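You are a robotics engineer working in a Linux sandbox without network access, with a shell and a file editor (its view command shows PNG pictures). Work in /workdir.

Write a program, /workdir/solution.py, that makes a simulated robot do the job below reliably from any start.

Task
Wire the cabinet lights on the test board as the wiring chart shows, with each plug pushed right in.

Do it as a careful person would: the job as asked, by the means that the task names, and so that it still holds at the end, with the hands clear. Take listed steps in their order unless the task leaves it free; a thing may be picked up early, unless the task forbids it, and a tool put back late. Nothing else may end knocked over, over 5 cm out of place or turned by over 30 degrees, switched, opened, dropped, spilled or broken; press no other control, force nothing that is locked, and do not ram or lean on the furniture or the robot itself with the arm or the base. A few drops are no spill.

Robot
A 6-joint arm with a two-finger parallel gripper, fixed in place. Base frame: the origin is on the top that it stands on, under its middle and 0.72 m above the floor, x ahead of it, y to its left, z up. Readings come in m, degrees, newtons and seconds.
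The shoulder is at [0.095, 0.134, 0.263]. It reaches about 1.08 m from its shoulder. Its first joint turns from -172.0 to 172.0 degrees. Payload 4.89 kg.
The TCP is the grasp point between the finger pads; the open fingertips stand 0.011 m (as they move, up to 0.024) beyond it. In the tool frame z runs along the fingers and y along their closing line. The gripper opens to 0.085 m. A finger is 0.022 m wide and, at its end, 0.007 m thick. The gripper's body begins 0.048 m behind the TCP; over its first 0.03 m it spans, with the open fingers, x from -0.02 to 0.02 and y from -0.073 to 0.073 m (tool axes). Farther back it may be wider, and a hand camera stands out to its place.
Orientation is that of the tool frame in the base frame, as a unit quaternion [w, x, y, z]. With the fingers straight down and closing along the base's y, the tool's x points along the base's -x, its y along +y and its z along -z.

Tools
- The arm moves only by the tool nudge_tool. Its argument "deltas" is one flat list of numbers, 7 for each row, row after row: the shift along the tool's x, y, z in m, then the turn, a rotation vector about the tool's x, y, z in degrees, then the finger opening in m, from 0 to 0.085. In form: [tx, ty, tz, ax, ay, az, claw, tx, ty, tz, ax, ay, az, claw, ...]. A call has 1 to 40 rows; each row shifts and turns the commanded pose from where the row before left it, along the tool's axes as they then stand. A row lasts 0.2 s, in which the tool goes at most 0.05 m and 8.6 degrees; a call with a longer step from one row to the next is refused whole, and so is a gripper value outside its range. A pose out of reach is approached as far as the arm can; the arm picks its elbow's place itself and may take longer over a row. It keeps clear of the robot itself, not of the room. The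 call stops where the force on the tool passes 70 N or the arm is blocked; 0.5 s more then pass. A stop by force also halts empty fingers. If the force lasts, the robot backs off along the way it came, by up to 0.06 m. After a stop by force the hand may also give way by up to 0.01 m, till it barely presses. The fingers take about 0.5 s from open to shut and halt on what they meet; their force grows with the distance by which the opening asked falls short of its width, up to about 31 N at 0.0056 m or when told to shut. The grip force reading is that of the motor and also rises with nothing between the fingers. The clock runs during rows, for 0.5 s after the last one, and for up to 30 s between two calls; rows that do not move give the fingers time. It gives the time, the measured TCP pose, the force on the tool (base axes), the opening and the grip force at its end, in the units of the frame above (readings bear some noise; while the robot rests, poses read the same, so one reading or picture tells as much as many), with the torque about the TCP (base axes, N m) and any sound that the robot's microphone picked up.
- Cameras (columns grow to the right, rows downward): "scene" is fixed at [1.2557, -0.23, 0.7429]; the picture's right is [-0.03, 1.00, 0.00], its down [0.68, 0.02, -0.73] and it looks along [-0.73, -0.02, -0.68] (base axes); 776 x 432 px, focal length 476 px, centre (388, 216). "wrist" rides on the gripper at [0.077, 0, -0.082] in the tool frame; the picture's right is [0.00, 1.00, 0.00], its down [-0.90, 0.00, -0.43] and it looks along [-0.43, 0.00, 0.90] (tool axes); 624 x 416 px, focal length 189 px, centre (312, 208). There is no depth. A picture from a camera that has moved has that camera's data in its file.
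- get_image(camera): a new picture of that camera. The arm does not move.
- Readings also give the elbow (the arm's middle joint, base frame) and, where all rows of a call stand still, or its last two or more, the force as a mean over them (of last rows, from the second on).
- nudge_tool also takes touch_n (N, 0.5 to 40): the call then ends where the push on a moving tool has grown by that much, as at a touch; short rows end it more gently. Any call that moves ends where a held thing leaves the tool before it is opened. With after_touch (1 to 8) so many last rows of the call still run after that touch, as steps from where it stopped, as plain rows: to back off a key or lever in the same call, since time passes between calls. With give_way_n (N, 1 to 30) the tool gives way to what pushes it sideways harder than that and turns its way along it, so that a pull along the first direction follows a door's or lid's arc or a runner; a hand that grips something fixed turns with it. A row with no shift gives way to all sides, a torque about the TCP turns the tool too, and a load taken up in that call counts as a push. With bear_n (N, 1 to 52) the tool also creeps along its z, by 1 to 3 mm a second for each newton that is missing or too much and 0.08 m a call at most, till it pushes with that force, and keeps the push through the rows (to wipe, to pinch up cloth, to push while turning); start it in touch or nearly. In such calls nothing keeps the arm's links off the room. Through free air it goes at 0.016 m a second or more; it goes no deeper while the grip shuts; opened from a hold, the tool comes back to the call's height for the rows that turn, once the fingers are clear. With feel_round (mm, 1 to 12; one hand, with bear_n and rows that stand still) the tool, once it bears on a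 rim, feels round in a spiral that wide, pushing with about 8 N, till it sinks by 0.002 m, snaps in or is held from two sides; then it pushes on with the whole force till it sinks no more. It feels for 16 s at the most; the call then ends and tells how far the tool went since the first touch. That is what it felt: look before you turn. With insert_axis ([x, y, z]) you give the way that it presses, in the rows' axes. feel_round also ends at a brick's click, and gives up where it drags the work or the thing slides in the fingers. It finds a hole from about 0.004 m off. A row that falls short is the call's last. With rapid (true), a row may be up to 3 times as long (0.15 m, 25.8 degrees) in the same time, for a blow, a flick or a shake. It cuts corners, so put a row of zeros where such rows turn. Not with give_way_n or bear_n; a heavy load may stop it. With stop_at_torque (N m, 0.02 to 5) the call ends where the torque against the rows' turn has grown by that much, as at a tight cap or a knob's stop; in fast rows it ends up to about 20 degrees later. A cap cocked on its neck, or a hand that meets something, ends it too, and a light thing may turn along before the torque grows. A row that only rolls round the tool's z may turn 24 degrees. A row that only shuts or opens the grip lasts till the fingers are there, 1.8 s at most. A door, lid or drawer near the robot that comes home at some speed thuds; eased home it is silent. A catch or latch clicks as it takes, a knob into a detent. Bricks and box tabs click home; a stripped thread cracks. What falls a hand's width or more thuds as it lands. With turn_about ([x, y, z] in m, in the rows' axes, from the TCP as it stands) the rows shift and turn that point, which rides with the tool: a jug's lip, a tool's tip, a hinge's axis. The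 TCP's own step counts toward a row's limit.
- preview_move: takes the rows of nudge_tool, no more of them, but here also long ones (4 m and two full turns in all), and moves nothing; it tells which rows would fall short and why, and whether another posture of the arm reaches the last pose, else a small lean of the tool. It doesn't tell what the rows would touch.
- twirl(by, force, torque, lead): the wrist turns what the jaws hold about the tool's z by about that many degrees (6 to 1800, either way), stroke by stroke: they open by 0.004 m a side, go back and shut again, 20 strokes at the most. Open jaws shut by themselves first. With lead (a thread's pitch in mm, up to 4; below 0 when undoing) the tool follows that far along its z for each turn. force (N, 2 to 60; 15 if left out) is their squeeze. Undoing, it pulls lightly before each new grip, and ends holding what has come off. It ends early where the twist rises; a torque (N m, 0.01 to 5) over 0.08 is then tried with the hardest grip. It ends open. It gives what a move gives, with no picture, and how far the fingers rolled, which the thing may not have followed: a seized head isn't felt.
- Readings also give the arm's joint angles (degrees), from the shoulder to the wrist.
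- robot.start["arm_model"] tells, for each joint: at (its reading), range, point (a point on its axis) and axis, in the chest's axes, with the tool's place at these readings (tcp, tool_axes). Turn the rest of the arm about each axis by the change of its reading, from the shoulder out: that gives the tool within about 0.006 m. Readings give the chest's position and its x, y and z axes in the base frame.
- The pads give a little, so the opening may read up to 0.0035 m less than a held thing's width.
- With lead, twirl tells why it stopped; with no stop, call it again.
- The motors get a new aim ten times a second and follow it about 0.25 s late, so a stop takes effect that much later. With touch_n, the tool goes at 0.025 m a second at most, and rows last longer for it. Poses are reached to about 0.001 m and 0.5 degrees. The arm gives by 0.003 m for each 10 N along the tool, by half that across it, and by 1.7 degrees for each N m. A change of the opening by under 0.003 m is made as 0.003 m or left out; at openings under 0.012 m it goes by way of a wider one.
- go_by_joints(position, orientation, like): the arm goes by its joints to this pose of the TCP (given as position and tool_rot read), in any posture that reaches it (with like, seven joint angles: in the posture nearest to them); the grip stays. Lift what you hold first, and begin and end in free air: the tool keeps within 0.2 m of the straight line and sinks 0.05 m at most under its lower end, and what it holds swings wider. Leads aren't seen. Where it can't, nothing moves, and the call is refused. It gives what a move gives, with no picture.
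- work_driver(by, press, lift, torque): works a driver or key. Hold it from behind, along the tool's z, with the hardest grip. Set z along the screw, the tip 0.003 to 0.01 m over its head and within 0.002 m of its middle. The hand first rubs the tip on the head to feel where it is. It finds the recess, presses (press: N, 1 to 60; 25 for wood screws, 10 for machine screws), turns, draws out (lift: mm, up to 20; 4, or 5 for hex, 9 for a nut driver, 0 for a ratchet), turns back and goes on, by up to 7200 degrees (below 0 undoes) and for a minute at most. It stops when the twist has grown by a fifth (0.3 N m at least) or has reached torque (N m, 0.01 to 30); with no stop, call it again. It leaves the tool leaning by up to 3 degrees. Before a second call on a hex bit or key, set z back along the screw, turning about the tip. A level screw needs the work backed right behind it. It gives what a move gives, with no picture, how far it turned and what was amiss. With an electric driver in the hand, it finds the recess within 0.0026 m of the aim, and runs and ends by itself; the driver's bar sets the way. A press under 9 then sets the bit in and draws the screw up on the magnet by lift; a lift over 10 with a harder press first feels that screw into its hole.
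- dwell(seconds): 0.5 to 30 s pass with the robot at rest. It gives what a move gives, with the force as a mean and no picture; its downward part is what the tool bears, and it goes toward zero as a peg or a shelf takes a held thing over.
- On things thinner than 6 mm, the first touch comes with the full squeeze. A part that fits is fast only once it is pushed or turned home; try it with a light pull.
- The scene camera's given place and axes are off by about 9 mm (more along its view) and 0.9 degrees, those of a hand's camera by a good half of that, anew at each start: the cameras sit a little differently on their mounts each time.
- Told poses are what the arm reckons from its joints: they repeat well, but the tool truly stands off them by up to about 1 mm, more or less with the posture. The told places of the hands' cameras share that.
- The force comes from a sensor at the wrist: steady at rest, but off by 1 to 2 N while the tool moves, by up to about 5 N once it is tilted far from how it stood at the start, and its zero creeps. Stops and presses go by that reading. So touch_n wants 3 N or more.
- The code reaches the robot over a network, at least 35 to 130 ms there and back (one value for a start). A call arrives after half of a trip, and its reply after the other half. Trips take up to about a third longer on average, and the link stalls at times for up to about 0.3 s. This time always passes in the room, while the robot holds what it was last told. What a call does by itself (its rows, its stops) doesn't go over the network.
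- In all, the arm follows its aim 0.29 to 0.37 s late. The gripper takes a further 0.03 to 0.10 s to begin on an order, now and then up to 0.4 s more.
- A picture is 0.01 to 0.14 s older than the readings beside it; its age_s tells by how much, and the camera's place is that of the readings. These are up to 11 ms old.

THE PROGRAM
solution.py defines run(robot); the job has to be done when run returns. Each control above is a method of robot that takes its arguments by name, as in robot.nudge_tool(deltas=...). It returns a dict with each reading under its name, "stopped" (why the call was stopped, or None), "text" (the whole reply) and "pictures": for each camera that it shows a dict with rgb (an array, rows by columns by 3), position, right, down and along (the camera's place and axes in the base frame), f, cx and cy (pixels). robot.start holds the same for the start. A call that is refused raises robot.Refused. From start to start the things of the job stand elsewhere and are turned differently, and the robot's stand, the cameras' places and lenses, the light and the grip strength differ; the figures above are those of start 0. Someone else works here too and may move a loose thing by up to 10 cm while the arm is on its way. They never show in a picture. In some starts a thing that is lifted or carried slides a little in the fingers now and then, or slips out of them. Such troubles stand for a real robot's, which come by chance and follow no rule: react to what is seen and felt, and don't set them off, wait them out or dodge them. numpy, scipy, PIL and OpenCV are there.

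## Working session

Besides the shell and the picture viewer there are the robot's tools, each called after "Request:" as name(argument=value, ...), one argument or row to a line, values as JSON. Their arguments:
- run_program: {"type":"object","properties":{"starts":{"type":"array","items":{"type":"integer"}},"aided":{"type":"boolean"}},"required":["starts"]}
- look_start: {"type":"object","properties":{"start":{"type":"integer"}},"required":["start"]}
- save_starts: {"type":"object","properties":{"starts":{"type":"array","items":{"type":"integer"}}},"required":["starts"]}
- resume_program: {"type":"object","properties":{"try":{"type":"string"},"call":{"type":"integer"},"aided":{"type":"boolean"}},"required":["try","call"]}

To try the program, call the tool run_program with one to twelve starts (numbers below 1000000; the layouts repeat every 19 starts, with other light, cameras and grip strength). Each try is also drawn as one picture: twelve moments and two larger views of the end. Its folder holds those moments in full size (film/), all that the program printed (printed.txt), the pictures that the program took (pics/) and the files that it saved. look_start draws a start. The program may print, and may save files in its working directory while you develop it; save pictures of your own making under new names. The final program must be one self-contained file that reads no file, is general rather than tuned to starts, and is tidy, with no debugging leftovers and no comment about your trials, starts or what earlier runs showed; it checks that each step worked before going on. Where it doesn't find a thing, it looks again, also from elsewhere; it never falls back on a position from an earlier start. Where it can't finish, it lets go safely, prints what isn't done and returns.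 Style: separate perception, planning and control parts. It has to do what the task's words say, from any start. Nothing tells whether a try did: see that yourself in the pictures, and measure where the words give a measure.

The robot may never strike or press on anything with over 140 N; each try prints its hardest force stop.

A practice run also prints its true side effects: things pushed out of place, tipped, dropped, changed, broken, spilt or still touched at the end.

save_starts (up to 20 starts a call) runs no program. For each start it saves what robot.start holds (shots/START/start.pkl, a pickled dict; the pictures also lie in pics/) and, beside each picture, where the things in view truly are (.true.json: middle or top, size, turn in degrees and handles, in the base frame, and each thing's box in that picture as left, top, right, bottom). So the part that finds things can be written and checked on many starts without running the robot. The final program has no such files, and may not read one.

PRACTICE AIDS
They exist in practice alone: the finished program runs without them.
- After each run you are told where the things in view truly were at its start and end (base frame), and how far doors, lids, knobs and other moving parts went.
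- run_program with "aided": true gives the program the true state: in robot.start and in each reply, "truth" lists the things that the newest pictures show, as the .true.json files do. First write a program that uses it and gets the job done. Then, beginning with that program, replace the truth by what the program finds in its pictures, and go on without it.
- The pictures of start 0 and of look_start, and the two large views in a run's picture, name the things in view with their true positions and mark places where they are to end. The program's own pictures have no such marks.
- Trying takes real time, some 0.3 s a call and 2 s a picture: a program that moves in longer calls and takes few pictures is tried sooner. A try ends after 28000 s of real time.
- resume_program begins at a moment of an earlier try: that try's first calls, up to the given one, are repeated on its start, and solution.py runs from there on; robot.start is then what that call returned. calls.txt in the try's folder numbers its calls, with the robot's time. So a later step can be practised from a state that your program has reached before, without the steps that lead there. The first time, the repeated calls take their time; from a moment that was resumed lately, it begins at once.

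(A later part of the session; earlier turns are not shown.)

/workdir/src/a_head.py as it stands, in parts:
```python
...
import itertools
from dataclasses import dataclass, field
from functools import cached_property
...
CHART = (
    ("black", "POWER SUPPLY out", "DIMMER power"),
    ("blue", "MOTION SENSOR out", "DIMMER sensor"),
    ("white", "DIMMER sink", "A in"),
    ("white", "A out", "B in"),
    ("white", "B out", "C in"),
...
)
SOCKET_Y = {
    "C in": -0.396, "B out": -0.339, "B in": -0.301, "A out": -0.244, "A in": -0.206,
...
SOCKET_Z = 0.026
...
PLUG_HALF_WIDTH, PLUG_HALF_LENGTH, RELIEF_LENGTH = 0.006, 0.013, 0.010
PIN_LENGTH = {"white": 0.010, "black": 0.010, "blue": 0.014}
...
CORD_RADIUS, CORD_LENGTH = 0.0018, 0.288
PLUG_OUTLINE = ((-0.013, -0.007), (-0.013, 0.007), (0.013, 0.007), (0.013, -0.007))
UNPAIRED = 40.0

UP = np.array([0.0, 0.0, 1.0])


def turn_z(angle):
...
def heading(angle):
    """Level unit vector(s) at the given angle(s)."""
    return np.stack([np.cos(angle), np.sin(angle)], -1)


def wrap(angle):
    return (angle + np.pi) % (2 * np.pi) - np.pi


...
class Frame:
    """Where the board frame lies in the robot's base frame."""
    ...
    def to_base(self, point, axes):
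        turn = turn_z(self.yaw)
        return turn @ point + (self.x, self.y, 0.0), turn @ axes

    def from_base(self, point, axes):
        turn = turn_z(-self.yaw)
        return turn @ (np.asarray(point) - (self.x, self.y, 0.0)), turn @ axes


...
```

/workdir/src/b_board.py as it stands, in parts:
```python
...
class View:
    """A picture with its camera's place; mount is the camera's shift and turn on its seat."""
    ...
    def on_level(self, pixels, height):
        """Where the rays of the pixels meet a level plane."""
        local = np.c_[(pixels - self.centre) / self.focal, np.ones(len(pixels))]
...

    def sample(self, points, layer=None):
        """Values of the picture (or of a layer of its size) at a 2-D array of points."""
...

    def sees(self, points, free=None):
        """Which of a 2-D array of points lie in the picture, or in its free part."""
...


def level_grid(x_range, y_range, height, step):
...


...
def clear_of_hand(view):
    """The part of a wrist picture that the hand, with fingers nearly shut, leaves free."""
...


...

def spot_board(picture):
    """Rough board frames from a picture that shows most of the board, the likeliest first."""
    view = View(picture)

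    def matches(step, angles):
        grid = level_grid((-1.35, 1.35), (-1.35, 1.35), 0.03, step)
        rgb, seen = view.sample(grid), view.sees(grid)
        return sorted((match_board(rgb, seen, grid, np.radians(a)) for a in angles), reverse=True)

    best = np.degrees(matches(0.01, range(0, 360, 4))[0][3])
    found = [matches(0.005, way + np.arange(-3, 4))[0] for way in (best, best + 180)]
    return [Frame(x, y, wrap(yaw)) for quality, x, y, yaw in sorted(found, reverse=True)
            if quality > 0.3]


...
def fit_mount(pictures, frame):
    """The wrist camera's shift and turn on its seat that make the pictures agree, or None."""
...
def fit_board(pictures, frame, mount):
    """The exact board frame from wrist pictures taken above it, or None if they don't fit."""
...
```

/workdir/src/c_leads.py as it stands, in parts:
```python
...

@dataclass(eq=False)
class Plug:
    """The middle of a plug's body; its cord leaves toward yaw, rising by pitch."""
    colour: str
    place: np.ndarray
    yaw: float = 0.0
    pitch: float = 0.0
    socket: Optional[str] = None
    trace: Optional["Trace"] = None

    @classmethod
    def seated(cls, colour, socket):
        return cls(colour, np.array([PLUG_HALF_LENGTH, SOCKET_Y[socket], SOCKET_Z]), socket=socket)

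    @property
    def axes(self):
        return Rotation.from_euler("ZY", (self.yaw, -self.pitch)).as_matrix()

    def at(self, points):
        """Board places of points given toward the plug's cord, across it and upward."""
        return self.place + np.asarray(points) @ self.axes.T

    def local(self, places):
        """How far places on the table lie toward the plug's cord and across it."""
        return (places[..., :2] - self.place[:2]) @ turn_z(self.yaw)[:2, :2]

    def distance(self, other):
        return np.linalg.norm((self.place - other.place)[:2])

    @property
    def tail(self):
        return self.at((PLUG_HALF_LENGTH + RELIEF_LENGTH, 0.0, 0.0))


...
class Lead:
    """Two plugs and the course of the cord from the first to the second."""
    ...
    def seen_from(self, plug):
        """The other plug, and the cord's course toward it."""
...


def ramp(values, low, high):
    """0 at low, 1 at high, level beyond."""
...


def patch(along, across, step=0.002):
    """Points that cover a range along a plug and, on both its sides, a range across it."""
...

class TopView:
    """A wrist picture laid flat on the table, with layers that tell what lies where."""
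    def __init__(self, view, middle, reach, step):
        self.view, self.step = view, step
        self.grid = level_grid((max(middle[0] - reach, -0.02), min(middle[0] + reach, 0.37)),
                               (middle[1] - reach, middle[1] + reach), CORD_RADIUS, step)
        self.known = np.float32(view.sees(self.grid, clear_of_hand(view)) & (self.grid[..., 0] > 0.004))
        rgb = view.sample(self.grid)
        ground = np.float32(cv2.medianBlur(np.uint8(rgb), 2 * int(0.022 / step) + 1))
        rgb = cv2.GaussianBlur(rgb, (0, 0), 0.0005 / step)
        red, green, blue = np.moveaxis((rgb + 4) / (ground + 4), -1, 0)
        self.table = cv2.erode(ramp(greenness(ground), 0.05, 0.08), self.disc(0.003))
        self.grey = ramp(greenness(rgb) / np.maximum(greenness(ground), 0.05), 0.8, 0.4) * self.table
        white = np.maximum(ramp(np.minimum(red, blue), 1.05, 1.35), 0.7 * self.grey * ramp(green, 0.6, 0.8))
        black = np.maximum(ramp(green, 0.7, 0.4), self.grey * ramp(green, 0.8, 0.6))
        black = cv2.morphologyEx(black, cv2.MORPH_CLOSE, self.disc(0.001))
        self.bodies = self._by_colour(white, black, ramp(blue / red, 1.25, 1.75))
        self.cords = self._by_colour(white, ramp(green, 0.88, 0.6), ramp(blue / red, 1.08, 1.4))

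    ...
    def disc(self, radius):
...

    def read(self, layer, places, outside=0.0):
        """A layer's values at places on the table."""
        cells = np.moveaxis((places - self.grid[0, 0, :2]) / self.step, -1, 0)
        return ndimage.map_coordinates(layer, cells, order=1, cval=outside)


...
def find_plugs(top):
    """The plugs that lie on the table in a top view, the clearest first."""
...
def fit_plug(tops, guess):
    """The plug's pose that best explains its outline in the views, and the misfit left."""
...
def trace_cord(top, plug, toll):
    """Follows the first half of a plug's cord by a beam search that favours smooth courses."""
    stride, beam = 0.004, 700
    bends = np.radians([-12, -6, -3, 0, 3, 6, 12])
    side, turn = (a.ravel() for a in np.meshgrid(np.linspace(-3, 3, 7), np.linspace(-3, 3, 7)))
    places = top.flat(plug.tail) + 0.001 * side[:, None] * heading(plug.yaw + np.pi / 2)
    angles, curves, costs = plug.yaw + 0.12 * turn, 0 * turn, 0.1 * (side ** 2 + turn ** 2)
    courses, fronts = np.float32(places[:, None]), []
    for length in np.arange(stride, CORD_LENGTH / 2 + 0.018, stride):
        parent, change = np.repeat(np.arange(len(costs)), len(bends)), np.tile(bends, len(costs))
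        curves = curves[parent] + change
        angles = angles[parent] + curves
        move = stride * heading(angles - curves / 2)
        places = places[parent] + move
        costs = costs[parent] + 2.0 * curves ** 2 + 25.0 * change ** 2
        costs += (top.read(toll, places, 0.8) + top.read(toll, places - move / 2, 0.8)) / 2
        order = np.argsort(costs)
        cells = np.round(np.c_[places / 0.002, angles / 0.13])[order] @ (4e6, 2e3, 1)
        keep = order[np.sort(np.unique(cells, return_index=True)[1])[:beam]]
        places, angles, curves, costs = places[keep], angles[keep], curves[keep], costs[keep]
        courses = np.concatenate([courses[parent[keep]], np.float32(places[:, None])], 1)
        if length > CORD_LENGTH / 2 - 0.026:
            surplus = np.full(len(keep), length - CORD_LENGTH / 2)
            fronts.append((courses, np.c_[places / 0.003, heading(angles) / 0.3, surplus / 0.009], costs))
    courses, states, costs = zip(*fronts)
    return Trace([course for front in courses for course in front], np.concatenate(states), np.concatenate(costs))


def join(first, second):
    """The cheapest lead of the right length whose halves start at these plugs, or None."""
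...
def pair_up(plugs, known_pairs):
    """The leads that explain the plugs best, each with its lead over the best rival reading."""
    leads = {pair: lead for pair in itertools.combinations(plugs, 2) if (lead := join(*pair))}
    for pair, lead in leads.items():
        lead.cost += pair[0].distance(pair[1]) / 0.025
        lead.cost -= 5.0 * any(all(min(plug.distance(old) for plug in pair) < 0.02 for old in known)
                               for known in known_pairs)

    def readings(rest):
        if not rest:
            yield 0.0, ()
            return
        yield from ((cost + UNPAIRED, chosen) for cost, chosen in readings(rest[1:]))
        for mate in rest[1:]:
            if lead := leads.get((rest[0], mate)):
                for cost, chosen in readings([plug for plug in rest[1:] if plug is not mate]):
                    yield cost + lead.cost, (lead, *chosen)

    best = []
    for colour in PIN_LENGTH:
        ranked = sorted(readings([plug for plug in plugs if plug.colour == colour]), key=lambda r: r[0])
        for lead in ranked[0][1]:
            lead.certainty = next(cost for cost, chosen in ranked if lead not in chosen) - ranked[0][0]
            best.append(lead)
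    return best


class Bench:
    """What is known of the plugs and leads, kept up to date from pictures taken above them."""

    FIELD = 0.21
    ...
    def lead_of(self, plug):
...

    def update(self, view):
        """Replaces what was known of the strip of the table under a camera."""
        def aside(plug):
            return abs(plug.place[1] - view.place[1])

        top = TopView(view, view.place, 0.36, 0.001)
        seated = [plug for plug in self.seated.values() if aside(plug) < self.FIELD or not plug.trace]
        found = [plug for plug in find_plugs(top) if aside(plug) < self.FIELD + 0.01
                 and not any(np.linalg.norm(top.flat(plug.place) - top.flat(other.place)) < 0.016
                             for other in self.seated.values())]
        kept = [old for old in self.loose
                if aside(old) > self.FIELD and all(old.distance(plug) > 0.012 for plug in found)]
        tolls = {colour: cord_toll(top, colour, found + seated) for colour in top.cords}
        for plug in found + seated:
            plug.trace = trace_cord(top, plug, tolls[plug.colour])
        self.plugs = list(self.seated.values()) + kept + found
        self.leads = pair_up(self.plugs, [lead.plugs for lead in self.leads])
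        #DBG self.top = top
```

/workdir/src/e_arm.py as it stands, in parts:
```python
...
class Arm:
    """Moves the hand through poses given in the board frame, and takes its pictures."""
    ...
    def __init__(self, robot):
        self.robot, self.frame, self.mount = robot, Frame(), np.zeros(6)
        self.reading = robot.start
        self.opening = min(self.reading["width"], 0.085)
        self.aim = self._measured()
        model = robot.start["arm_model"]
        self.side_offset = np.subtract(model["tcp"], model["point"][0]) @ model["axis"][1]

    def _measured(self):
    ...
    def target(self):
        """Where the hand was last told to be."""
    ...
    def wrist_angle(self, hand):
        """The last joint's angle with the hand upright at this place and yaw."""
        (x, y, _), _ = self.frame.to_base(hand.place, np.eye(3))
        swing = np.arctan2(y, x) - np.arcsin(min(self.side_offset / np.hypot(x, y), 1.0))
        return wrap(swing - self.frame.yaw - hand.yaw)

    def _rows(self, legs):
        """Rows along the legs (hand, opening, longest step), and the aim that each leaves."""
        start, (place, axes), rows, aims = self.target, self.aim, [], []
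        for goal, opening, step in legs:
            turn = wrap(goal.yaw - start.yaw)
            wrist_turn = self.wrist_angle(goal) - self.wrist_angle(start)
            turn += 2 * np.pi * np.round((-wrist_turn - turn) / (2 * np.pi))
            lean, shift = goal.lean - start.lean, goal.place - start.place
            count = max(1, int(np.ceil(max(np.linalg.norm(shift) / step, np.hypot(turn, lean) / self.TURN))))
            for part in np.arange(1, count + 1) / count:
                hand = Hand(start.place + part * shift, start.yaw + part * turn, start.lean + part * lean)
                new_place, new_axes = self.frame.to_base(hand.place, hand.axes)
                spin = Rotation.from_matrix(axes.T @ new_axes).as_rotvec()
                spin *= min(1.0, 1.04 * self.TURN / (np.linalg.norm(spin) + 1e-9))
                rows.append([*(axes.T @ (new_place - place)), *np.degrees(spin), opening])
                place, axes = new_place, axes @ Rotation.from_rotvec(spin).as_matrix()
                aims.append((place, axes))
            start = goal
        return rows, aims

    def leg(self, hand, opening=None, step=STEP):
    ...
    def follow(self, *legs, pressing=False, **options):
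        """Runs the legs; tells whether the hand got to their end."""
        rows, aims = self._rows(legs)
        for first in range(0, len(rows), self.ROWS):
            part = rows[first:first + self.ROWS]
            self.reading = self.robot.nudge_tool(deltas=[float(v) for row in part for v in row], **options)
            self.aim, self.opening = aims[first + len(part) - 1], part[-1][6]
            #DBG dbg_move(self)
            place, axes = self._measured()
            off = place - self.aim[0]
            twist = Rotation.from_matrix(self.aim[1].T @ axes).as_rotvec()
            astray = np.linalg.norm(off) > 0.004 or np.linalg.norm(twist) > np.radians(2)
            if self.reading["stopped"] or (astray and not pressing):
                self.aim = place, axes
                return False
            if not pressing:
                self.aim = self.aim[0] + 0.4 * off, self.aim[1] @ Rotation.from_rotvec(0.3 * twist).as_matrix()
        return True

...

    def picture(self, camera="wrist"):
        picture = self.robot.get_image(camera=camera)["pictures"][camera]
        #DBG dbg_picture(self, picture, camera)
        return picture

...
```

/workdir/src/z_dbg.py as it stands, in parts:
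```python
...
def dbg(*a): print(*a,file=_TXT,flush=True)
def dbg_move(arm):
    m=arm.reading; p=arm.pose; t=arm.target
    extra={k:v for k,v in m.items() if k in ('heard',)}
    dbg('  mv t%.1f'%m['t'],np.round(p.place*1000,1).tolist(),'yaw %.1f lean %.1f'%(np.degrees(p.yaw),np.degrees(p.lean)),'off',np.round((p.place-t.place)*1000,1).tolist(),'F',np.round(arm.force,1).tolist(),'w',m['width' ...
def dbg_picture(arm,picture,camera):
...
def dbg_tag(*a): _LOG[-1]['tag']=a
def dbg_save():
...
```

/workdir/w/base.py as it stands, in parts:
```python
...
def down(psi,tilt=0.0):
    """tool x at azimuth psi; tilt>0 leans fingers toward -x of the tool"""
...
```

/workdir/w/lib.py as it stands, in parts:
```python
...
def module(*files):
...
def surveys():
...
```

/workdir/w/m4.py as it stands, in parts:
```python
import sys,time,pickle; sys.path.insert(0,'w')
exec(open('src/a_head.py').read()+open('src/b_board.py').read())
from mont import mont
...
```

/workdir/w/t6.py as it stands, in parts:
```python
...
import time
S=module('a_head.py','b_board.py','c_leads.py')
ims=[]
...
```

```bash
cd /workdir && python3 - <<'E'
s=open('src/c_leads.py').read()
s=s.replace("0.05, 0.08), self.disc(0.003))","0.05, 0.08), self.disc(0.009))")
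# un-flatten the raised part of seated cords
s=s.replace("""            fronts.append((courses, np.c_""","""            fronts.append((top.raised(courses, plug.tail[2]), np.c_""")
s=s.replace('''    def read(self, layer''','''    def raised(self, courses, height):
        """The true places of courses that sink from a height to the table."""
        sunk = ramp(np.arange(courses.shape[1]), 0, 24)
        rise = (height - CORD_RADIUS) * (1 + np.cos(np.pi * sunk)) / 2
        return np.float32(courses + (self.view.place[:2] - courses) * rise[:, None] / self.view.place[2])

    def read(self, layer''')
s=s.replace("np.float32(places[:, None])","places[:, None]")
s=s.replace('''            best.append(lead)
    return best
''','''            best.append(lead)
        left = [plug for plug in own if not any(plug in lead.plugs for lead in best)]
        if len(left) == 2 and len(own) == 2 * sum(row[0] == colour for row in CHART):
            halves = [plug.trace.courses[plug.trace.costs.argmin()] for plug in left]
            best.append(Lead(tuple(left), np.concatenate([halves[0], halves[1][::-1]]), 2 * UNPAIRED))
    return best
''')
s=s.replace("""        ranked = sorted(readings([plug for plug in plugs if plug.colour == colour]), key=lambda r: r[0])
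""","""        own = [plug for plug in plugs if plug.colour == colour]
        ranked = sorted(readings(own), key=lambda reading: reading[0])
""")
open('src/c_leads.py','w').write(s)

s=open('src/a_head.py').read()
a=s.index("@dataclass\nclass Hand")
s=s[:a]+'''@dataclass
class Hand:
    """A pose of the TCP. The camera's side of the hand faces away from yaw; lean tips the
    fingers from straight down toward the camera's side, roll tips them sideways."""
    place: np.ndarray
    yaw: float = 0.0
    lean: float = 0.0
    roll: float = 0.0

    def __post_init__(self):
        self.place = np.array(self.place, float)

    @property
    def axes(self):
        return Rotation.from_euler("ZXY", (self.yaw, self.roll, np.pi + self.lean)).as_matrix()

    @classmethod
    def from_axes(cls, place, axes):
        yaw, roll, lean = Rotation.from_matrix(axes).as_euler("ZXY")
        return cls(place, yaw, wrap(lean - np.pi), roll)

    def shifted(self, x=0.0, y=0.0, z=0.0):
        return replace(self, place=self.place + (x, y, z))

    def stepped(self, x=0.0, y=0.0, z=0.0):
        """Shifted along the tool's own axes."""
        return self.shifted(*self.axes @ (x, y, z))

    def at_height(self, z):
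        return self.shifted(z=z - self.place[2])


'''
s=s.replace("from dataclasses import dataclass, field","from dataclasses import dataclass, replace")
s=s.replace("SOCKET_Y = {","""PARTNER = {a: b for _, *ends in CHART for a, b in (ends, ends[::-1])}
SOCKET_COLOUR = {socket: colour for colour, *ends in CHART for socket in ends}
SOCKET_Y = {""")
s=s.replace("UNPAIRED = 40.0\n","UNPAIRED = 40.0\n\nFINGER_REACH, FINGER_HALF_WIDTH, FINGER_THICKNESS = 0.024, 0.011, 0.007\nOPENING = 0.021\n")
open('src/a_head.py','w').write(s)

s=open('src/b_board.py').read()
s=s.replace('''def spot_board(picture):
    """Rough board frames from a picture that shows most of the board, the likeliest first."""
    view = View(picture)
''','''def spot_board(picture, from_hand=False):
    """The rough board frame from a picture that shows most of the board, or None."""
    view = View(picture)
    free = clear_of_hand(view) if from_hand else None
''')
s=s.replace("rgb, seen = view.sample(grid), view.sees(grid)\n        return sorted(","rgb, seen = view.sample(grid), view.sees(grid, free)\n        return sorted(")
s=s.replace('''    found = [matches(0.005, way + np.arange(-3, 4))[0] for way in (best, best + 180)]
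    return [Frame(x, y, wrap(yaw)) for quality, x, y, yaw in sorted(found, reverse=True)
            if quality > 0.3]
''','''    quality, x, y, yaw = matches(0.005, np.add.outer((best, best + 180), np.arange(-3, 4)).ravel())[0]
    #DBG dbg('spot', quality, x, y, yaw)
    return Frame(x, y, wrap(yaw)) if quality > 0.3 else None
''')
open('src/b_board.py','w').write(s)
E
cat > src/d_plan.py <<'E'


# ======================================================================================
# Planning
# ======================================================================================

CARRY_HEIGHT = 0.042
LEANS_AND_ROLLS = np.radians([(0, 0), (10, 0), (20, 0), (0, 7), (0, -7), (30, 0), (0, 13), (0, -13),
                              (38, 0), (0, 19), (0, -19), (0, 25), (0, -25)])


@dataclass
class Move:
    """Bring a plug to a socket or, without a socket, back to the table."""
    cost: float
    plug: Plug
    socket: Optional[str]


@dataclass
class Grip:
    """Where the hand takes a plug, and how the plug then sits in it."""
    hand: Hand
    lean: float
    hold: np.ndarray

    @classmethod
    def on(cls, plug, lean, roll, floor):
        """The fingers stay behind the plug's front and above floor."""
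        hand = Hand(plug.place, plug.yaw, lean - plug.pitch, roll)
        tip = np.array([0.004 - PLUG_HALF_LENGTH + FINGER_HALF_WIDTH * np.cos(lean), 0.0,
                        0.0015 - PLUG_HALF_WIDTH + FINGER_HALF_WIDTH * np.sin(lean)])
        hand = hand.stepped(*tip @ Hand(tip, 0.0, lean).axes - (0.0, 0.0, FINGER_REACH))
        slope = hand.axes[2]
        lowest = (hand.place[2] + FINGER_REACH * slope[2]
                  - abs(slope[:2]) @ (FINGER_HALF_WIDTH, OPENING / 2 + FINGER_THICKNESS))
        hand = hand.stepped(z=max(floor - lowest, 0.0) / slope[2])
        rolled_up = PLUG_HALF_WIDTH * (abs(np.sin(roll)) + np.cos(roll) - 1)
        return cls(hand, lean, (plug.place - hand.place) @ hand.axes - (0.0, 0.0, rolled_up))

    def placing(self, place, yaw=0.0):
        """The hand's pose with the plug level and its middle at this place."""
        return Hand(place, yaw, self.lean).stepped(*-self.hold)

    def plug_place(self, hand):
        return hand.stepped(*self.hold).place


def way_to(grip, place):
    """The hand's poses from a grip over the other things and down to a place for the plug."""
    above = grip.placing((*place[:2], CARRY_HEIGHT))
    return [grip.hand.at_height(max(above.place[2], grip.hand.place[2] + 0.012)), above, grip.placing(place)]


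def before_socket(socket, gap):
    """The place of a plug's middle with its pin's tip this far before a socket."""
    x = PLUG_HALF_LENGTH + PIN_LENGTH[SOCKET_COLOUR[socket]] + gap
    return np.array([x, SOCKET_Y[socket], SOCKET_Z])


def body_points(plug):
    return plug.at(patch((-0.020, 0.020), (0.0, 0.0), 0.004).tolist()
                   + patch((-0.012, 0.012), (0.005, 0.005), 0.004).tolist())[:, :2]


def surroundings(bench, plug, own_stretch=0.04):
    """Points on the other plugs, and on all cords but the stretch next to this plug."""
    bodies = [body_points(other) for other in bench.plugs if other is not plug]
    cords = [lead.cord for lead in bench.leads if plug not in lead.plugs]
    if lead := bench.lead_of(plug):
        cords.append(lead.seen_from(plug)[1][round(own_stretch / 0.004):])
    return (np.concatenate(part + [np.empty((0, 2))]) for part in (bodies, cords))


def crowding(bench, plug, pose=None):
    """What is in the fingers' way at a plug: "plug", "cord across", "cord beside" or None."""
    bodies, cords = (abs((pose or plug).local(points) - (0.002, 0.0)) for points in surroundings(bench, plug))
    span = OPENING / 2 + FINGER_THICKNESS
    if (bodies < (FINGER_HALF_WIDTH + 0.002, span + 0.001)).all(1).any():
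        return "plug"
    if (cords < (FINGER_HALF_WIDTH + 0.003, PLUG_HALF_WIDTH)).all(1).any():
        return "cord across"
    if (cords < (FINGER_HALF_WIDTH + 0.005, span + 0.004)).all(1).any():
        return "cord beside"
    return None


def hanging_loop(sockets):
    """About the course that a cord takes between two sockets."""
    y, other_y = (SOCKET_Y[socket] for socket in sockets)
    start, part = 2 * PLUG_HALF_LENGTH + RELIEF_LENGTH, np.linspace(0, 1, 60)[:, None]
    reach = start + (CORD_LENGTH - 0.45 * abs(y - other_y)) / 1.55
    corners = np.array([(start, y), (reach, y), (reach, other_y), (start, other_y)])
    return sum(weight * part ** k * (1 - part) ** (3 - k) * corners[k] for k, weight in enumerate((1, 3, 3, 1)))


def untwisted(lead):
    """A lead's plugs in the order along the board that leaves its cord without a twist."""
    first, second = lead.plugs
    steps = np.diff(lead.cord[::3], axis=0)
    angles = np.unwrap(np.r_[first.yaw, np.arctan2(steps[:, 1], steps[:, 0]), second.yaw + np.pi])
    return (first, second) if angles[-1] - second.yaw > 0 else (second, first)


def possible_moves(bench):
    """The moves that bring the wiring nearer to the chart, each with how risky it is."""
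    hindrance = {"plug": 12.0, "cord across": 9.0, "cord beside": 1.0, None: 0.0}
    seated = bench.seated
    for lead in bench.leads:
        for plug, other in (lead.plugs, lead.plugs[::-1]):
            goal = PARTNER.get(other.socket)
            if goal and goal not in seated and not plug.socket:
                yield Move(hindrance[crowding(bench, plug)] - 6.0, plug, goal)
            if goal and plug.socket != goal and (plug.socket or goal in seated) and lead.certainty > 20:
                yield Move(20.0, plug if plug.socket else other, None)
    for colour in PIN_LENGTH:
        leads = [lead for lead in bench.leads
                 if all(plug.colour == colour and not plug.socket for plug in lead.plugs)]
        links = [sorted(ends, key=SOCKET_Y.get) for shade, *ends in CHART
                 if shade == colour and not seated.keys() & ends]
        if not leads or not links:
            continue
        apart = np.subtract.outer([sum(plug.place[1] for plug in lead.plugs) for lead in leads],
                                  [sum(map(SOCKET_Y.get, ends)) for ends in links])
        for i, k in zip(*linear_sum_assignment(apart ** 2)):
            lead, sockets = leads[i], links[k]
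            loop, plugs = hanging_loop(sockets), untwisted(lead)
            covered = sum(ramp(cdist(loop, body_points(plug)).min(), 0.025, 0.008)
                          for plug in bench.loose if plug not in plugs)
            for side, plug, other, socket in zip((-1, 1), plugs, plugs[::-1], sockets):
                room = side * (SOCKET_Y[socket] - other.place[1])
                yield Move(hindrance[crowding(bench, plug)] + 0.4 * hindrance[crowding(bench, other)]
                           + 3.0 * covered + 3.0 * ramp(room, 0.06, 0.01) + 4.0 * (lead.certainty < 10),
                           plug, socket)


def free_spot(bench, plug):
    """A place near a plug's own where it can be laid down clear of everything else."""
    spots = level_grid((0.07, 0.2), (plug.place[1] - 0.06, plug.place[1] + 0.06), PLUG_HALF_WIDTH, 0.01)
    spots = spots.reshape(-1, 3)
    others = np.concatenate([*surroundings(bench, plug, 0.15), [(1.0, 0.0)]])
    room = np.minimum(cdist(spots[:, :2], others).min(1), 0.035)
    return spots[(room - 0.1 * np.linalg.norm(spots - plug.place, axis=1)).argmax()]


def tug_point(bench, plug):
    """The place and direction of a free bit of a plug's cord, by which to draw the plug out."""
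    cord = plug.trace.courses[plug.trace.costs.argmin()]
    others = np.concatenate([*surroundings(bench, plug, 0.15), [(1.0, 0.0)]])
    picks = np.arange(3, 26)
    room = np.minimum(cdist(cord[picks], others).min(1), 0.02)
    best = picks[(room - 0.0002 * picks).argmax()]
    along = cord[best + 2] - cord[best - 2]
    return cord[best], np.arctan2(along[1], along[0])
E
python3 - <<'E'
s=open('/workdir/src/e_arm.py').read()
s=s.replace('''        self.side_offset = np.subtract(model["tcp"], model["point"][0]) @ model["axis"][1]
''','''        self.pivot = np.add(self.reading["chest position"], model["point"][0])[:2]
        self.side_offset = np.subtract(model["tcp"], model["point"][0]) @ model["axis"][1]
        self.heard = ""
''')
s=s.replace('''        (x, y, _), _ = self.frame.to_base(hand.place, np.eye(3))
        swing''','''        x, y = self.frame.to_base(hand.place, np.eye(3))[0][:2] - self.pivot
        swing''')
s=s.replace('''    def _rows(self, legs):
        """Rows along the legs (hand, opening, longest step), and the aim that each leaves."""
''','''    def drawn_in(self, hand, radius):
        """The pose moved toward the arm's first joint, if it is farther from it than radius."""
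        outward = hand.place[:2] - self.frame.from_base((*self.pivot, 0.0), np.eye(3))[0][:2]
        return hand.shifted(*outward * min(radius / np.linalg.norm(outward) - 1, 0.0))

    def _rows(self, legs, longest_turn=TURN):
        """Rows along the legs (hand, opening, longest step), and the aim that each leaves."""
''')
a=s.index("            lean, shift = "); b=s.index("                new_place, new_axes")
s=s[:a]+'''            shift = goal.place - start.place
            turns = np.array([turn, goal.lean - start.lean, goal.roll - start.roll])
            count = int(max(np.linalg.norm(shift) / step, np.linalg.norm(turns) / longest_turn)) + 1
            for part in np.arange(1, count + 1) / count:
                hand = Hand(start.place + part * shift, *(start.yaw, start.lean, start.roll) + part * turns)
'''+s[b:]
s=s.replace("1.04 * self.TURN /","1.04 * longest_turn /")
s=s.replace('''            #DBG dbg_move(self)
''','''            self.heard += str(self.reading.get("heard", ""))
            #DBG dbg_move(self)
''')
s=s.replace('''    def picture(self''','''    def go(self, *hands, opening=None):
        """Moves through the poses and settles at the last."""
        return self.follow(*(self.leg(hand, opening) for hand in hands + hands[-1:]))

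    def grasp(self, opening):
        """Shuts or opens the fingers where the hand is."""
        return self.move(self.target, opening, pressing=True)

    def reaches(self, hands):
        """Whether the arm could go through these poses from where it is."""
        rows, _ = self._rows([self.leg(hand, step=0.2) for hand in hands], np.radians(40))
        reply = self.robot.preview_move(deltas=[float(v) for row in rows for v in row])
        return "fall short" not in reply["text"]

    def picture(self''')
open('/workdir/src/e_arm.py','w').write(s)
E
cat > src/f_skills.py <<'E'


# ======================================================================================
# Control: handling plugs
# ======================================================================================

class Hands:
    """Takes plugs, pushes them into sockets and lays them down."""

    SEARCH = 0.003 * np.array([(0, 0), (0, -1), (0, 1), (-1, 0), (1, 0), (0, -2), (0, 2),
                               (-1, -1), (1, -1), (-1, 1), (1, 1)])

    def __init__(self, arm):
        self.arm, self.offsets = arm, {}

    def holds_plug(self):
        return 0.008 < self.arm.width < 0.014

    def choose_grip(self, plug, goal, floor):
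        """The most upright grip with which the arm can bring a plug to a place, or None."""
        for lean, roll in LEANS_AND_ROLLS:
            grip = Grip.on(plug, lean, roll, floor)
            end = grip.placing(goal).shifted(x=-0.03)
            if self.arm.reaches([grip.hand.stepped(z=-0.04), grip.hand.stepped(z=0.003),
                                 *way_to(grip, goal), end, end.stepped(z=-0.04)]):
                return grip
        return None

    def take(self, grip):
        """Shuts the fingers on a plug; if that fails, the hand goes up again, open."""
        arm = self.arm
        if (arm.go(grip.hand.stepped(z=-0.04), grip.hand.stepped(z=-0.016), opening=OPENING)
                and arm.move(grip.hand, step=0.005, touch_n=5)):
            arm.grasp(0.0)
            if self.holds_plug():
                return True
        self.let_go()
        return False

    def let_go(self):
        arm = self.arm
        arm.grasp(OPENING)
        arm.move(arm.target.stepped(z=-0.04))

    def carry(self, grip, place):
        """Brings the held plug to a place; tells whether it is still held there."""
        return self.arm.go(*way_to(grip, place)) and self.holds_plug()

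    def lay_down(self, grip, spot):
        """Puts the held plug on the table, or just lets go if none is held."""
        arm = self.arm
        if self.holds_plug():
            above = grip.placing((*spot[:2], CARRY_HEIGHT))
            arm.go(arm.target.at_height(above.place[2]), above, above.shifted(z=-0.015))
            arm.move(grip.placing(spot), step=0.005, touch_n=4)
        self.let_go()

    def socket_offset(self, socket):
        """How far a socket is expected off its nominal place, going by those already filled."""
        weights = {other: np.exp(-abs(SOCKET_Y[other] - SOCKET_Y[socket]) / 0.15) for other in self.offsets}
        total = sum(weight * self.offsets[other] for other, weight in weights.items())
        return total / (sum(weights.values()) + 0.3) + np.zeros(3)

    def insert(self, grip, socket):
        """Finds the socket with the held plug and pushes the plug home."""
        arm = self.arm
        for aside in self.SEARCH:
            mouth = before_socket(socket, 0.0) + self.socket_offset(socket) + (0.0, *aside)
            arm.follow(arm.leg(grip.placing(mouth).shifted(x=0.004), step=0.01),
                       arm.leg(grip.placing(mouth).shifted(x=0.003)))
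            outcome = self.push(grip, mouth[0], PIN_LENGTH[SOCKET_COLOUR[socket]])
            #DBG dbg('push', socket, aside, outcome)
            if outcome == "home":
                arm.follow(arm.leg(arm.pose, step=0.004), arm.leg(arm.pose), pressing=True)
                home = Plug.seated(SOCKET_COLOUR[socket], socket).place
                self.offsets[socket] = np.clip(grip.plug_place(arm.pose) - home, -0.002, 0.002)
                #DBG dbg('offset', socket, np.round((grip.plug_place(arm.pose) - home) * 1000, 1))
                self.let_go()
                return True
            if not self.holds_plug():
                return False
            self.draw_back(grip, mouth[0] + (0.004 if outcome == "missed" else 0.012))
            if outcome == "jammed":
                break
        return False

    def push(self, grip, mouth, pin_length):
        """Pushes in short steps till the plug is "home", has "missed" or is "jammed"."""
        arm, depth, step, firm = self.arm, -0.003, 0.008, np.inf
        arm.heard, idle = "", arm.force[0]
        while arm.move(arm.target.shifted(x=-step), step=0.002, pressing=True) and self.holds_plug():
            last, depth = depth, mouth - grip.plug_place(arm.pose)[0]
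            force, still = arm.force[0] - idle, depth - last < 0.0005
            if "snap" in arm.heard:
                if still and force > firm:
                    return "home"
                firm, step = min(firm, force + 4.0), 0.0025
            else:
                step = 0.0035
                if (depth < 0.001 and force > 9) or (depth < 0.004 and force > 20 and still):
                    return "missed"
            if force > 54 or depth > pin_length + 0.006:
                break
        return "home" if "snap" in arm.heard and self.holds_plug() else "jammed"

    def draw_back(self, grip, x):
        """Pulls the held plug straight back till its middle is at x."""
        arm = self.arm
        for _ in range(4):
            short = x - grip.plug_place(arm.pose)[0]
            if short < 0.0015:
                break
            goal = arm.pose.place[0] + short + max(-arm.force[0], 0.0) * 0.0004
            arm.move(arm.target.shifted(x=goal - arm.target.place[0]), step=0.004, pressing=True)

    def tug(self, point, yaw, way):
        """Pinches a cord on the table and draws it along the table."""
        arm, above = self.arm, Hand((*point, FINGER_REACH + 0.012), yaw)
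        if arm.go(above.shifted(z=0.04), above, opening=0.016):
            arm.move(above.shifted(z=-0.014), step=0.003, touch_n=4)
            arm.move(arm.pose.shifted(z=0.001))
            arm.grasp(0.0)
            raised = arm.target.shifted(z=0.002)
            arm.follow(arm.leg(raised), arm.leg(raised.shifted(*way), step=0.005), touch_n=6)
        self.let_go()
E
cat > src/g_job.py <<'E'


# ======================================================================================
# The job
# ======================================================================================

class Job:
    """Looks, chooses the next move, makes it, and looks again, till the chart is met."""

    SWEEPS = ((0.24, -0.03, -0.3), (-0.4, -0.17, 0.08, 0.33), (0.18, -0.1, -0.35))

    def __init__(self, robot):
        self.arm, self.bench = Arm(robot), Bench()
        self.hands = Hands(self.arm)
        self.sweeps = itertools.cycle(self.SWEEPS)
        self.setbacks = []

    def rise(self, height):
        """Goes up and outward alike, which keeps the upper arm from swinging back."""
        arm = self.arm
        up = max(height - arm.pose.place[2], 0.0)
        outward = heading(np.radians(arm.reading["joint angles"][0]) - arm.frame.yaw)
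        arm.move(arm.drawn_in(arm.target.shifted(*up * outward, up), 0.8))

    def find_board(self):
        """Finds the board roughly from afar, then exactly, along with the wrist camera's seat."""
        arm, scene = self.arm, self.arm.reading["pictures"]["scene"]
        self.rise(0.3)
        rough = spot_board(scene) or spot_board(arm.picture("scene"))
        if not rough:
            x, y, _ = View(scene).on_level(np.array([(scene["cx"], scene["cy"])]), 0.0)[0]
            rough = Frame(x, y, arm.pose.yaw)
        for attempt in range(3):
            arm.frame = rough
            arm.go(arm.target.at_height(max(arm.target.place[2], 0.3)),
                   arm.drawn_in(Hand((0.04, 0.05 * attempt, 0.3)), 0.8), opening=OPENING)
            seen = spot_board(arm.picture(), from_hand=True) or spot_board(arm.picture("scene"))
            if seen:
                rough = arm.frame = seen
                if self.measure_board(0.125 + 0.015 * attempt):
                    return True
        return False

    def measure_board(self, height):
        def camera_over(y, yaw=0.0):
            return arm.drawn_in(Hand((*(-0.035, y) + 0.077 * heading(yaw), height), yaw), 0.89)

        arm, pictures = self.arm, []
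        turned = min((camera_over(0.02 * s, s * np.pi / 2) for s in (-1, 1)),
                     key=lambda hand: abs(arm.wrist_angle(hand)))
        for hand in (turned, camera_over(-0.22), camera_over(0.0), camera_over(0.23)):
            arm.go(hand)
            pictures.append(arm.picture())
        mount = fit_mount(pictures, arm.frame)
        frame = mount is not None and fit_board(pictures[1:], arm.frame, mount)
        #DBG dbg('board', frame, mount)
        if frame:
            arm.frame, arm.mount = frame, mount
        return bool(frame)

    def glance(self, y, height=0.183):
        """Looks at the strip of the table round y."""
        arm = self.arm
        arm.go(arm.target.at_height(max(arm.target.place[2], 0.09)),
               arm.drawn_in(Hand((0.172, np.clip(y, -0.4, 0.33), height)), 0.895), opening=OPENING)
        self.bench.update(arm.view())
        #DBG dbg_bench(self.bench)

    def sweep(self):
        """Looks at the whole table, from other places each time."""
        stations = next(self.sweeps)
        for y in sorted(stations, reverse=bool(self.arm.pose.place[1] > 0)):
            self.glance(y)

    def look_closely(self, plug, lean):
        """A plug's exact pose from two close views, or None if it no longer lies there."""
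        arm, tops = self.arm, []
        middle = arm.drawn_in(Grip.on(plug, lean, 0.0, 0.0).hand.stepped(x=-0.06, z=-0.07), 0.85)
        hands = sorted((middle.stepped(y=side) for side in (-0.05, 0.05)),
                       key=lambda hand: np.linalg.norm(hand.place - arm.pose.place))
        for hand in hands:
            arm.go(hand, opening=OPENING)
            tops.append(TopView(arm.view(), plug.place, 0.07, 0.0005))
            #DBG dbg_tag('close', plug.colour, plug.place, plug.yaw)
        guesses = [found for top in tops for found in find_plugs(top)
                   if found.colour == plug.colour and found.distance(plug) < 0.015]
        fits = [fit_plug(tops, guess) for guess in guesses]
        pose, misfit = min(fits, key=lambda fit: fit[1], default=(None, 1.0))
        #DBG dbg('close', [(np.round(p.place * 1000, 1).tolist(), round(np.degrees(p.yaw), 1), round(np.degrees(p.pitch), 1), round(m, 3), round(p.swell * 1000, 2)) for p, m in fits])
        return pose if misfit < 0.25 else None

    def setbacks_of(self, plug):
        return sum(plug.distance(earlier) < 0.01 for earlier in self.setbacks)

    def plug_in(self, plug, socket):
        """Tries to bring a loose plug home in a socket."""
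        bench, hands = self.bench, self.hands
        goal = before_socket(socket, 0.008) + hands.socket_offset(socket)
        grip = hands.choose_grip(plug, goal, 0.0015)
        pose = grip and self.look_closely(plug, grip.lean)
        if grip and not pose:
            return False
        crowd = pose and crowding(bench, plug, pose)
        on_top = pose and pose.place[2] > PLUG_HALF_WIDTH + 0.0015
        #DBG dbg('crowd', crowd, on_top, grip and np.degrees([grip.lean, grip.hand.roll]))
        if not grip or (crowd in ("plug", "cord across") and not on_top) or self.setbacks_of(plug) > 1:
            point, yaw = tug_point(bench, plug)
            hands.tug(point, yaw, 0.04 * heading(yaw))
            return False
        grip = Grip.on(pose, grip.lean, grip.hand.roll, 0.0042 if crowd else 0.0015)
        if not hands.take(grip):
            return False
        if hands.carry(grip, goal) and hands.insert(grip, socket):
            bench.seat(plug, socket)
            return True
        hands.lay_down(grip, free_spot(bench, plug))
        return False

    def unplug(self, plug):
        """Takes a plug out of a socket where it doesn't belong."""
        grip = self.hands.choose_grip(plug, before_socket(plug.socket, 0.01), 0.0)
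        if grip and self.hands.take(grip):
            self.hands.draw_back(grip, before_socket(plug.socket, 0.01)[0])
            self.hands.lay_down(grip, free_spot(self.bench, plug))
            self.bench.plugs.remove(plug)

    def next_move(self):
        def cost(move):
            travel = abs(move.plug.place[1] - self.arm.pose.place[1])
            return move.cost + 2.0 * travel + 4.0 * self.setbacks_of(move.plug)

        return min(possible_moves(self.bench), key=cost, default=None)

    def wire(self):
        bench = self.bench
        self.sweep()
        for _ in range(45):
            if len(bench.plugs) != len(SOCKET_Y):
                self.sweep()
            move = self.next_move()
            #DBG dbg('MOVE', move and (round(move.cost, 1), move.plug.colour, move.plug.place.round(3), round(np.degrees(move.plug.yaw)), move.socket))
            if not move:
                if len(bench.seated) == len(SOCKET_Y):
                    return
                self.sweep()
                continue
            plug, lead = move.plug, bench.lead_of(move.plug)
            involved = [end.place[1] for end in lead.plugs] + [SOCKET_Y.get(move.socket, plug.place[1])]
            if not move.socket:
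                self.unplug(plug)
            elif not self.plug_in(plug, move.socket):
                self.setbacks.append(plug)
            self.glance((min(involved) + max(involved)) / 2)

    def undone(self):
        return [f"{colour} lead {first} - {second}" for colour, first, second in CHART
                if not {first, second} <= self.bench.seated.keys()]


def run(robot):
    job = Job(robot)
    try:
        if job.find_board():
            job.wire()
        else:
            print("The test board was not found.")
    finally:
        job.hands.let_go()
        #DBG dbg_save()
    undone = job.undone()
    print("Not done: " + "; ".join(undone) if undone else "All leads are plugged in as the chart shows.")
E
python3 - <<'E'
s=open('/workdir/src/c_leads.py').read()
s=s.replace('''    def update(self, view):''','''    def seat(self, plug, socket):
        """Notes that a plug now sits in a socket."""
        plug.place, plug.yaw, plug.socket, plug.trace = Plug.seated(plug.colour, socket).place, 0.0, socket, None

    def update(self, view):''')
open('/workdir/src/c_leads.py','w').write(s)
s=open('/workdir/src/z_dbg.py').read()
s+='''def dbg_bench(b):
    dbg_tag('glance',list(b.seated))
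    nm=lambda p: p.socket or '(%.0f,%.0f)'%tuple(p.place[:2]*1000)
    dbg('bench',len(b.plugs),' | '.join('%s %s-%s %.0f/%.0f'%(l.plugs[0].colour[:3],nm(l.plugs[0]),nm(l.plugs[1]),l.cost,l.certainty) for l in b.leads), 'UNPAIRED %s'%[p.colour+nm(p) for p in b.plugs if not b.lead_of(p)] if 2*len(b.leads)!=len(b.plugs) else '')
'''
s=s.replace("'yaw %.1f lean %.1f'%(np.degrees(p.yaw),np.degrees(p.lean))","'ylr %.1f %.1f %.1f'%tuple(np.degrees([p.yaw,p.lean,p.roll]))")
open('/workdir/src/z_dbg.py','w').write(s)
E
cat > mk.sh <<'E'
#!/bin/bash
./build.sh $1 src/a_head.py src/b_board.py src/c_leads.py src/d_plan.py src/e_arm.py src/f_skills.py src/g_job.py
E
chmod +x mk.sh; ./mk.sh dbg
cat > w/t8.py <<'E'
from lib import *
S=module('a_head.py','b_board.py','c_leads.py','d_plan.py')
S.dbg=lambda *a:None
for l,r,p in ((0,0,0),(30,0,0),(0,13,0),(0,0,8)):
    g=S.Grip.on(S.Plug('white',np.array([0.1,0,0.006]),0.0,np.radians(p)),np.radians(l),np.radians(r),0.0015)
    print(g.hand.place*1000,np.degrees([g.hand.lean,g.hand.roll]),g.hold*1000,g.placing(np.array([0.013,0,0.026])).place*1000)
print([np.linalg.norm(np.diff(S.hanging_loop(c[1:]),axis=0),axis=1).sum().round(3) for c in S.CHART],[S.hanging_loop(c[1:])[:,0].max().round(3) for c in S.CHART])
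for n,L in surveys():
    B=S.Bench()
    for e in L[4:7]: B.update(S.View(e['pic'],S.Frame(*e['frame']),e['mount']))
    print(n,len(B.plugs),' '.join('%s:%.0f'%(m.socket.replace('DIMMER ','').replace(' ','')[:6],m.cost) for m in sorted(S.possible_moves(B),key=lambda m:S.SOCKET_Y[m.socket])))
E
python3 w/t8.py
```

```text
[102.    0.   25.5] [0. 0.] [ 2.   0.  19.5] [15.   0.  45.5]
[112.526   0.     27.785] [30.  0.] [-0.044  0.    25.129] [25.526  0.    47.785]
[102.     -5.269  28.822] [ 0. 13.] [ 2.    -0.    22.226] [15.     0.    48.226]
[99.097  0.    26.797] [-8.  0.] [ 2.     0.    20.721] [15.     0.    46.721]
[np.float64(0.28), np.float64(0.278), np.float64(0.29), np.float64(0.27), np.float64(0.27), np.float64(0.288), np.float64(0.27)] [np.float64(0.15), np.float64(0.151), np.float64(0.143), np.float64(0.163), np.float64(0.163), np.float64(0.144), np.float64(0.163)]
19 14 Cin:8 Bout:12 Bin:3 Aout:0 Ain:3 POWERS:3 sink:3 power:4 sensor:3 stove:2 MOTION:4 Din:2 Dout:0 Ein:3
20 14 Cin:1 Bout:1 Bin:0 Aout:1 Ain:3 POWERS:3 sink:3 power:4 sensor:2 stove:6 MOTION:2 Din:9 Dout:3 Ein:6
22 14 Cin:9 Bout:12 Bin:0 Aout:3 Ain:5 POWERS:1 sink:5 power:3 sensor:3 stove:3 MOTION:3 Din:5 Dout:2 Ein:5
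23 14 Cin:0 Bout:0 Bin:0 Aout:1 Ain:6 POWERS:3 sink:6 power:4 sensor:1 stove:6 MOTION:1 Din:9 Dout:4 Ein:6
24 14 Cin:7 Bout:4 Bin:4 Aout:4 Ain:3 POWERS:3 sink:3 power:3 sensor:0 stove:1 MOTION:0 Din:3 Dout:3 Ein:6
25 14 Cin:3 Bout:0 Bin:2 Aout:5 Ain:5 POWERS:1 sink:4 power:1 sensor:0 stove:2 MOTION:0 Din:5 Dout:3 Ein:6
26 14 Cin:1 Bout:0 Bin:0 Aout:3 Ain:4 POWERS:0 sink:4 power:0 sensor:0 stove:3 MOTION:0 Din:5 Dout:3 Ein:6
27 14 Cin:1 Bout:0 Bin:0 Aout:0 Ain:2 POWERS:5 sink:2 power:7 sensor:6 stove:6 MOTION:6 Din:5 Dout:0 Ein:2
28 14 Cin:3 Bout:0 Bin:0 Aout:2 Ain:6 POWERS:3 sink:6 power:4 sensor:2 stove:5 MOTION:2 Din:5 Dout:0 Ein:2
29 14 Cin:5 Bout:4 Bin:4 Aout:6 Ain:3 POWERS:3 sink:3 power:5 sensor:1 stove:5 MOTION:1 Din:8 Dout:3 Ein:6
31 14 Cin:0 Bout:0 Bin:0 Aout:2 Ain:2 POWERS:3 sink:2 power:5 sensor:5 stove:5 MOTION:5 Din:4 Dout:2 Ein:0
32 14 Cin:1 Bout:0 Bin:0 Aout:0 Ain:3 POWERS:3 sink:3 power:3 sensor:0 stove:4 MOTION:0 Din:4 Dout:0 Ein:3
33 14 Cin:5 Bout:2 Bin:1 Aout:0 Ain:3 POWERS:3 sink:3 power:5 sensor:1 stove:2 MOTION:1 Din:5 Dout:3 Ein:6
35 14 Cin:2 Bout:0 Bin:0 Aout:3 Ain:7 POWERS:6 sink:13 power:5 sensor:0 stove:3 MOTION:0 Din:5 Dout:3 Ein:6
37 14 Cin:2 Bout:0 Bin:1 Aout:0 Ain:0 POWERS:3 sink:0 power:3 sensor:0 stove:4 MOTION:0 Din:7 Dout:3 Ein:6
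40 14 Cin:3 Bout:0 Bin:1 Aout:0 Ain:2 POWERS:3 sink:3 power:3 sensor:0 stove:5 MOTION:0 Din:6 Dout:0 Ein:2
```

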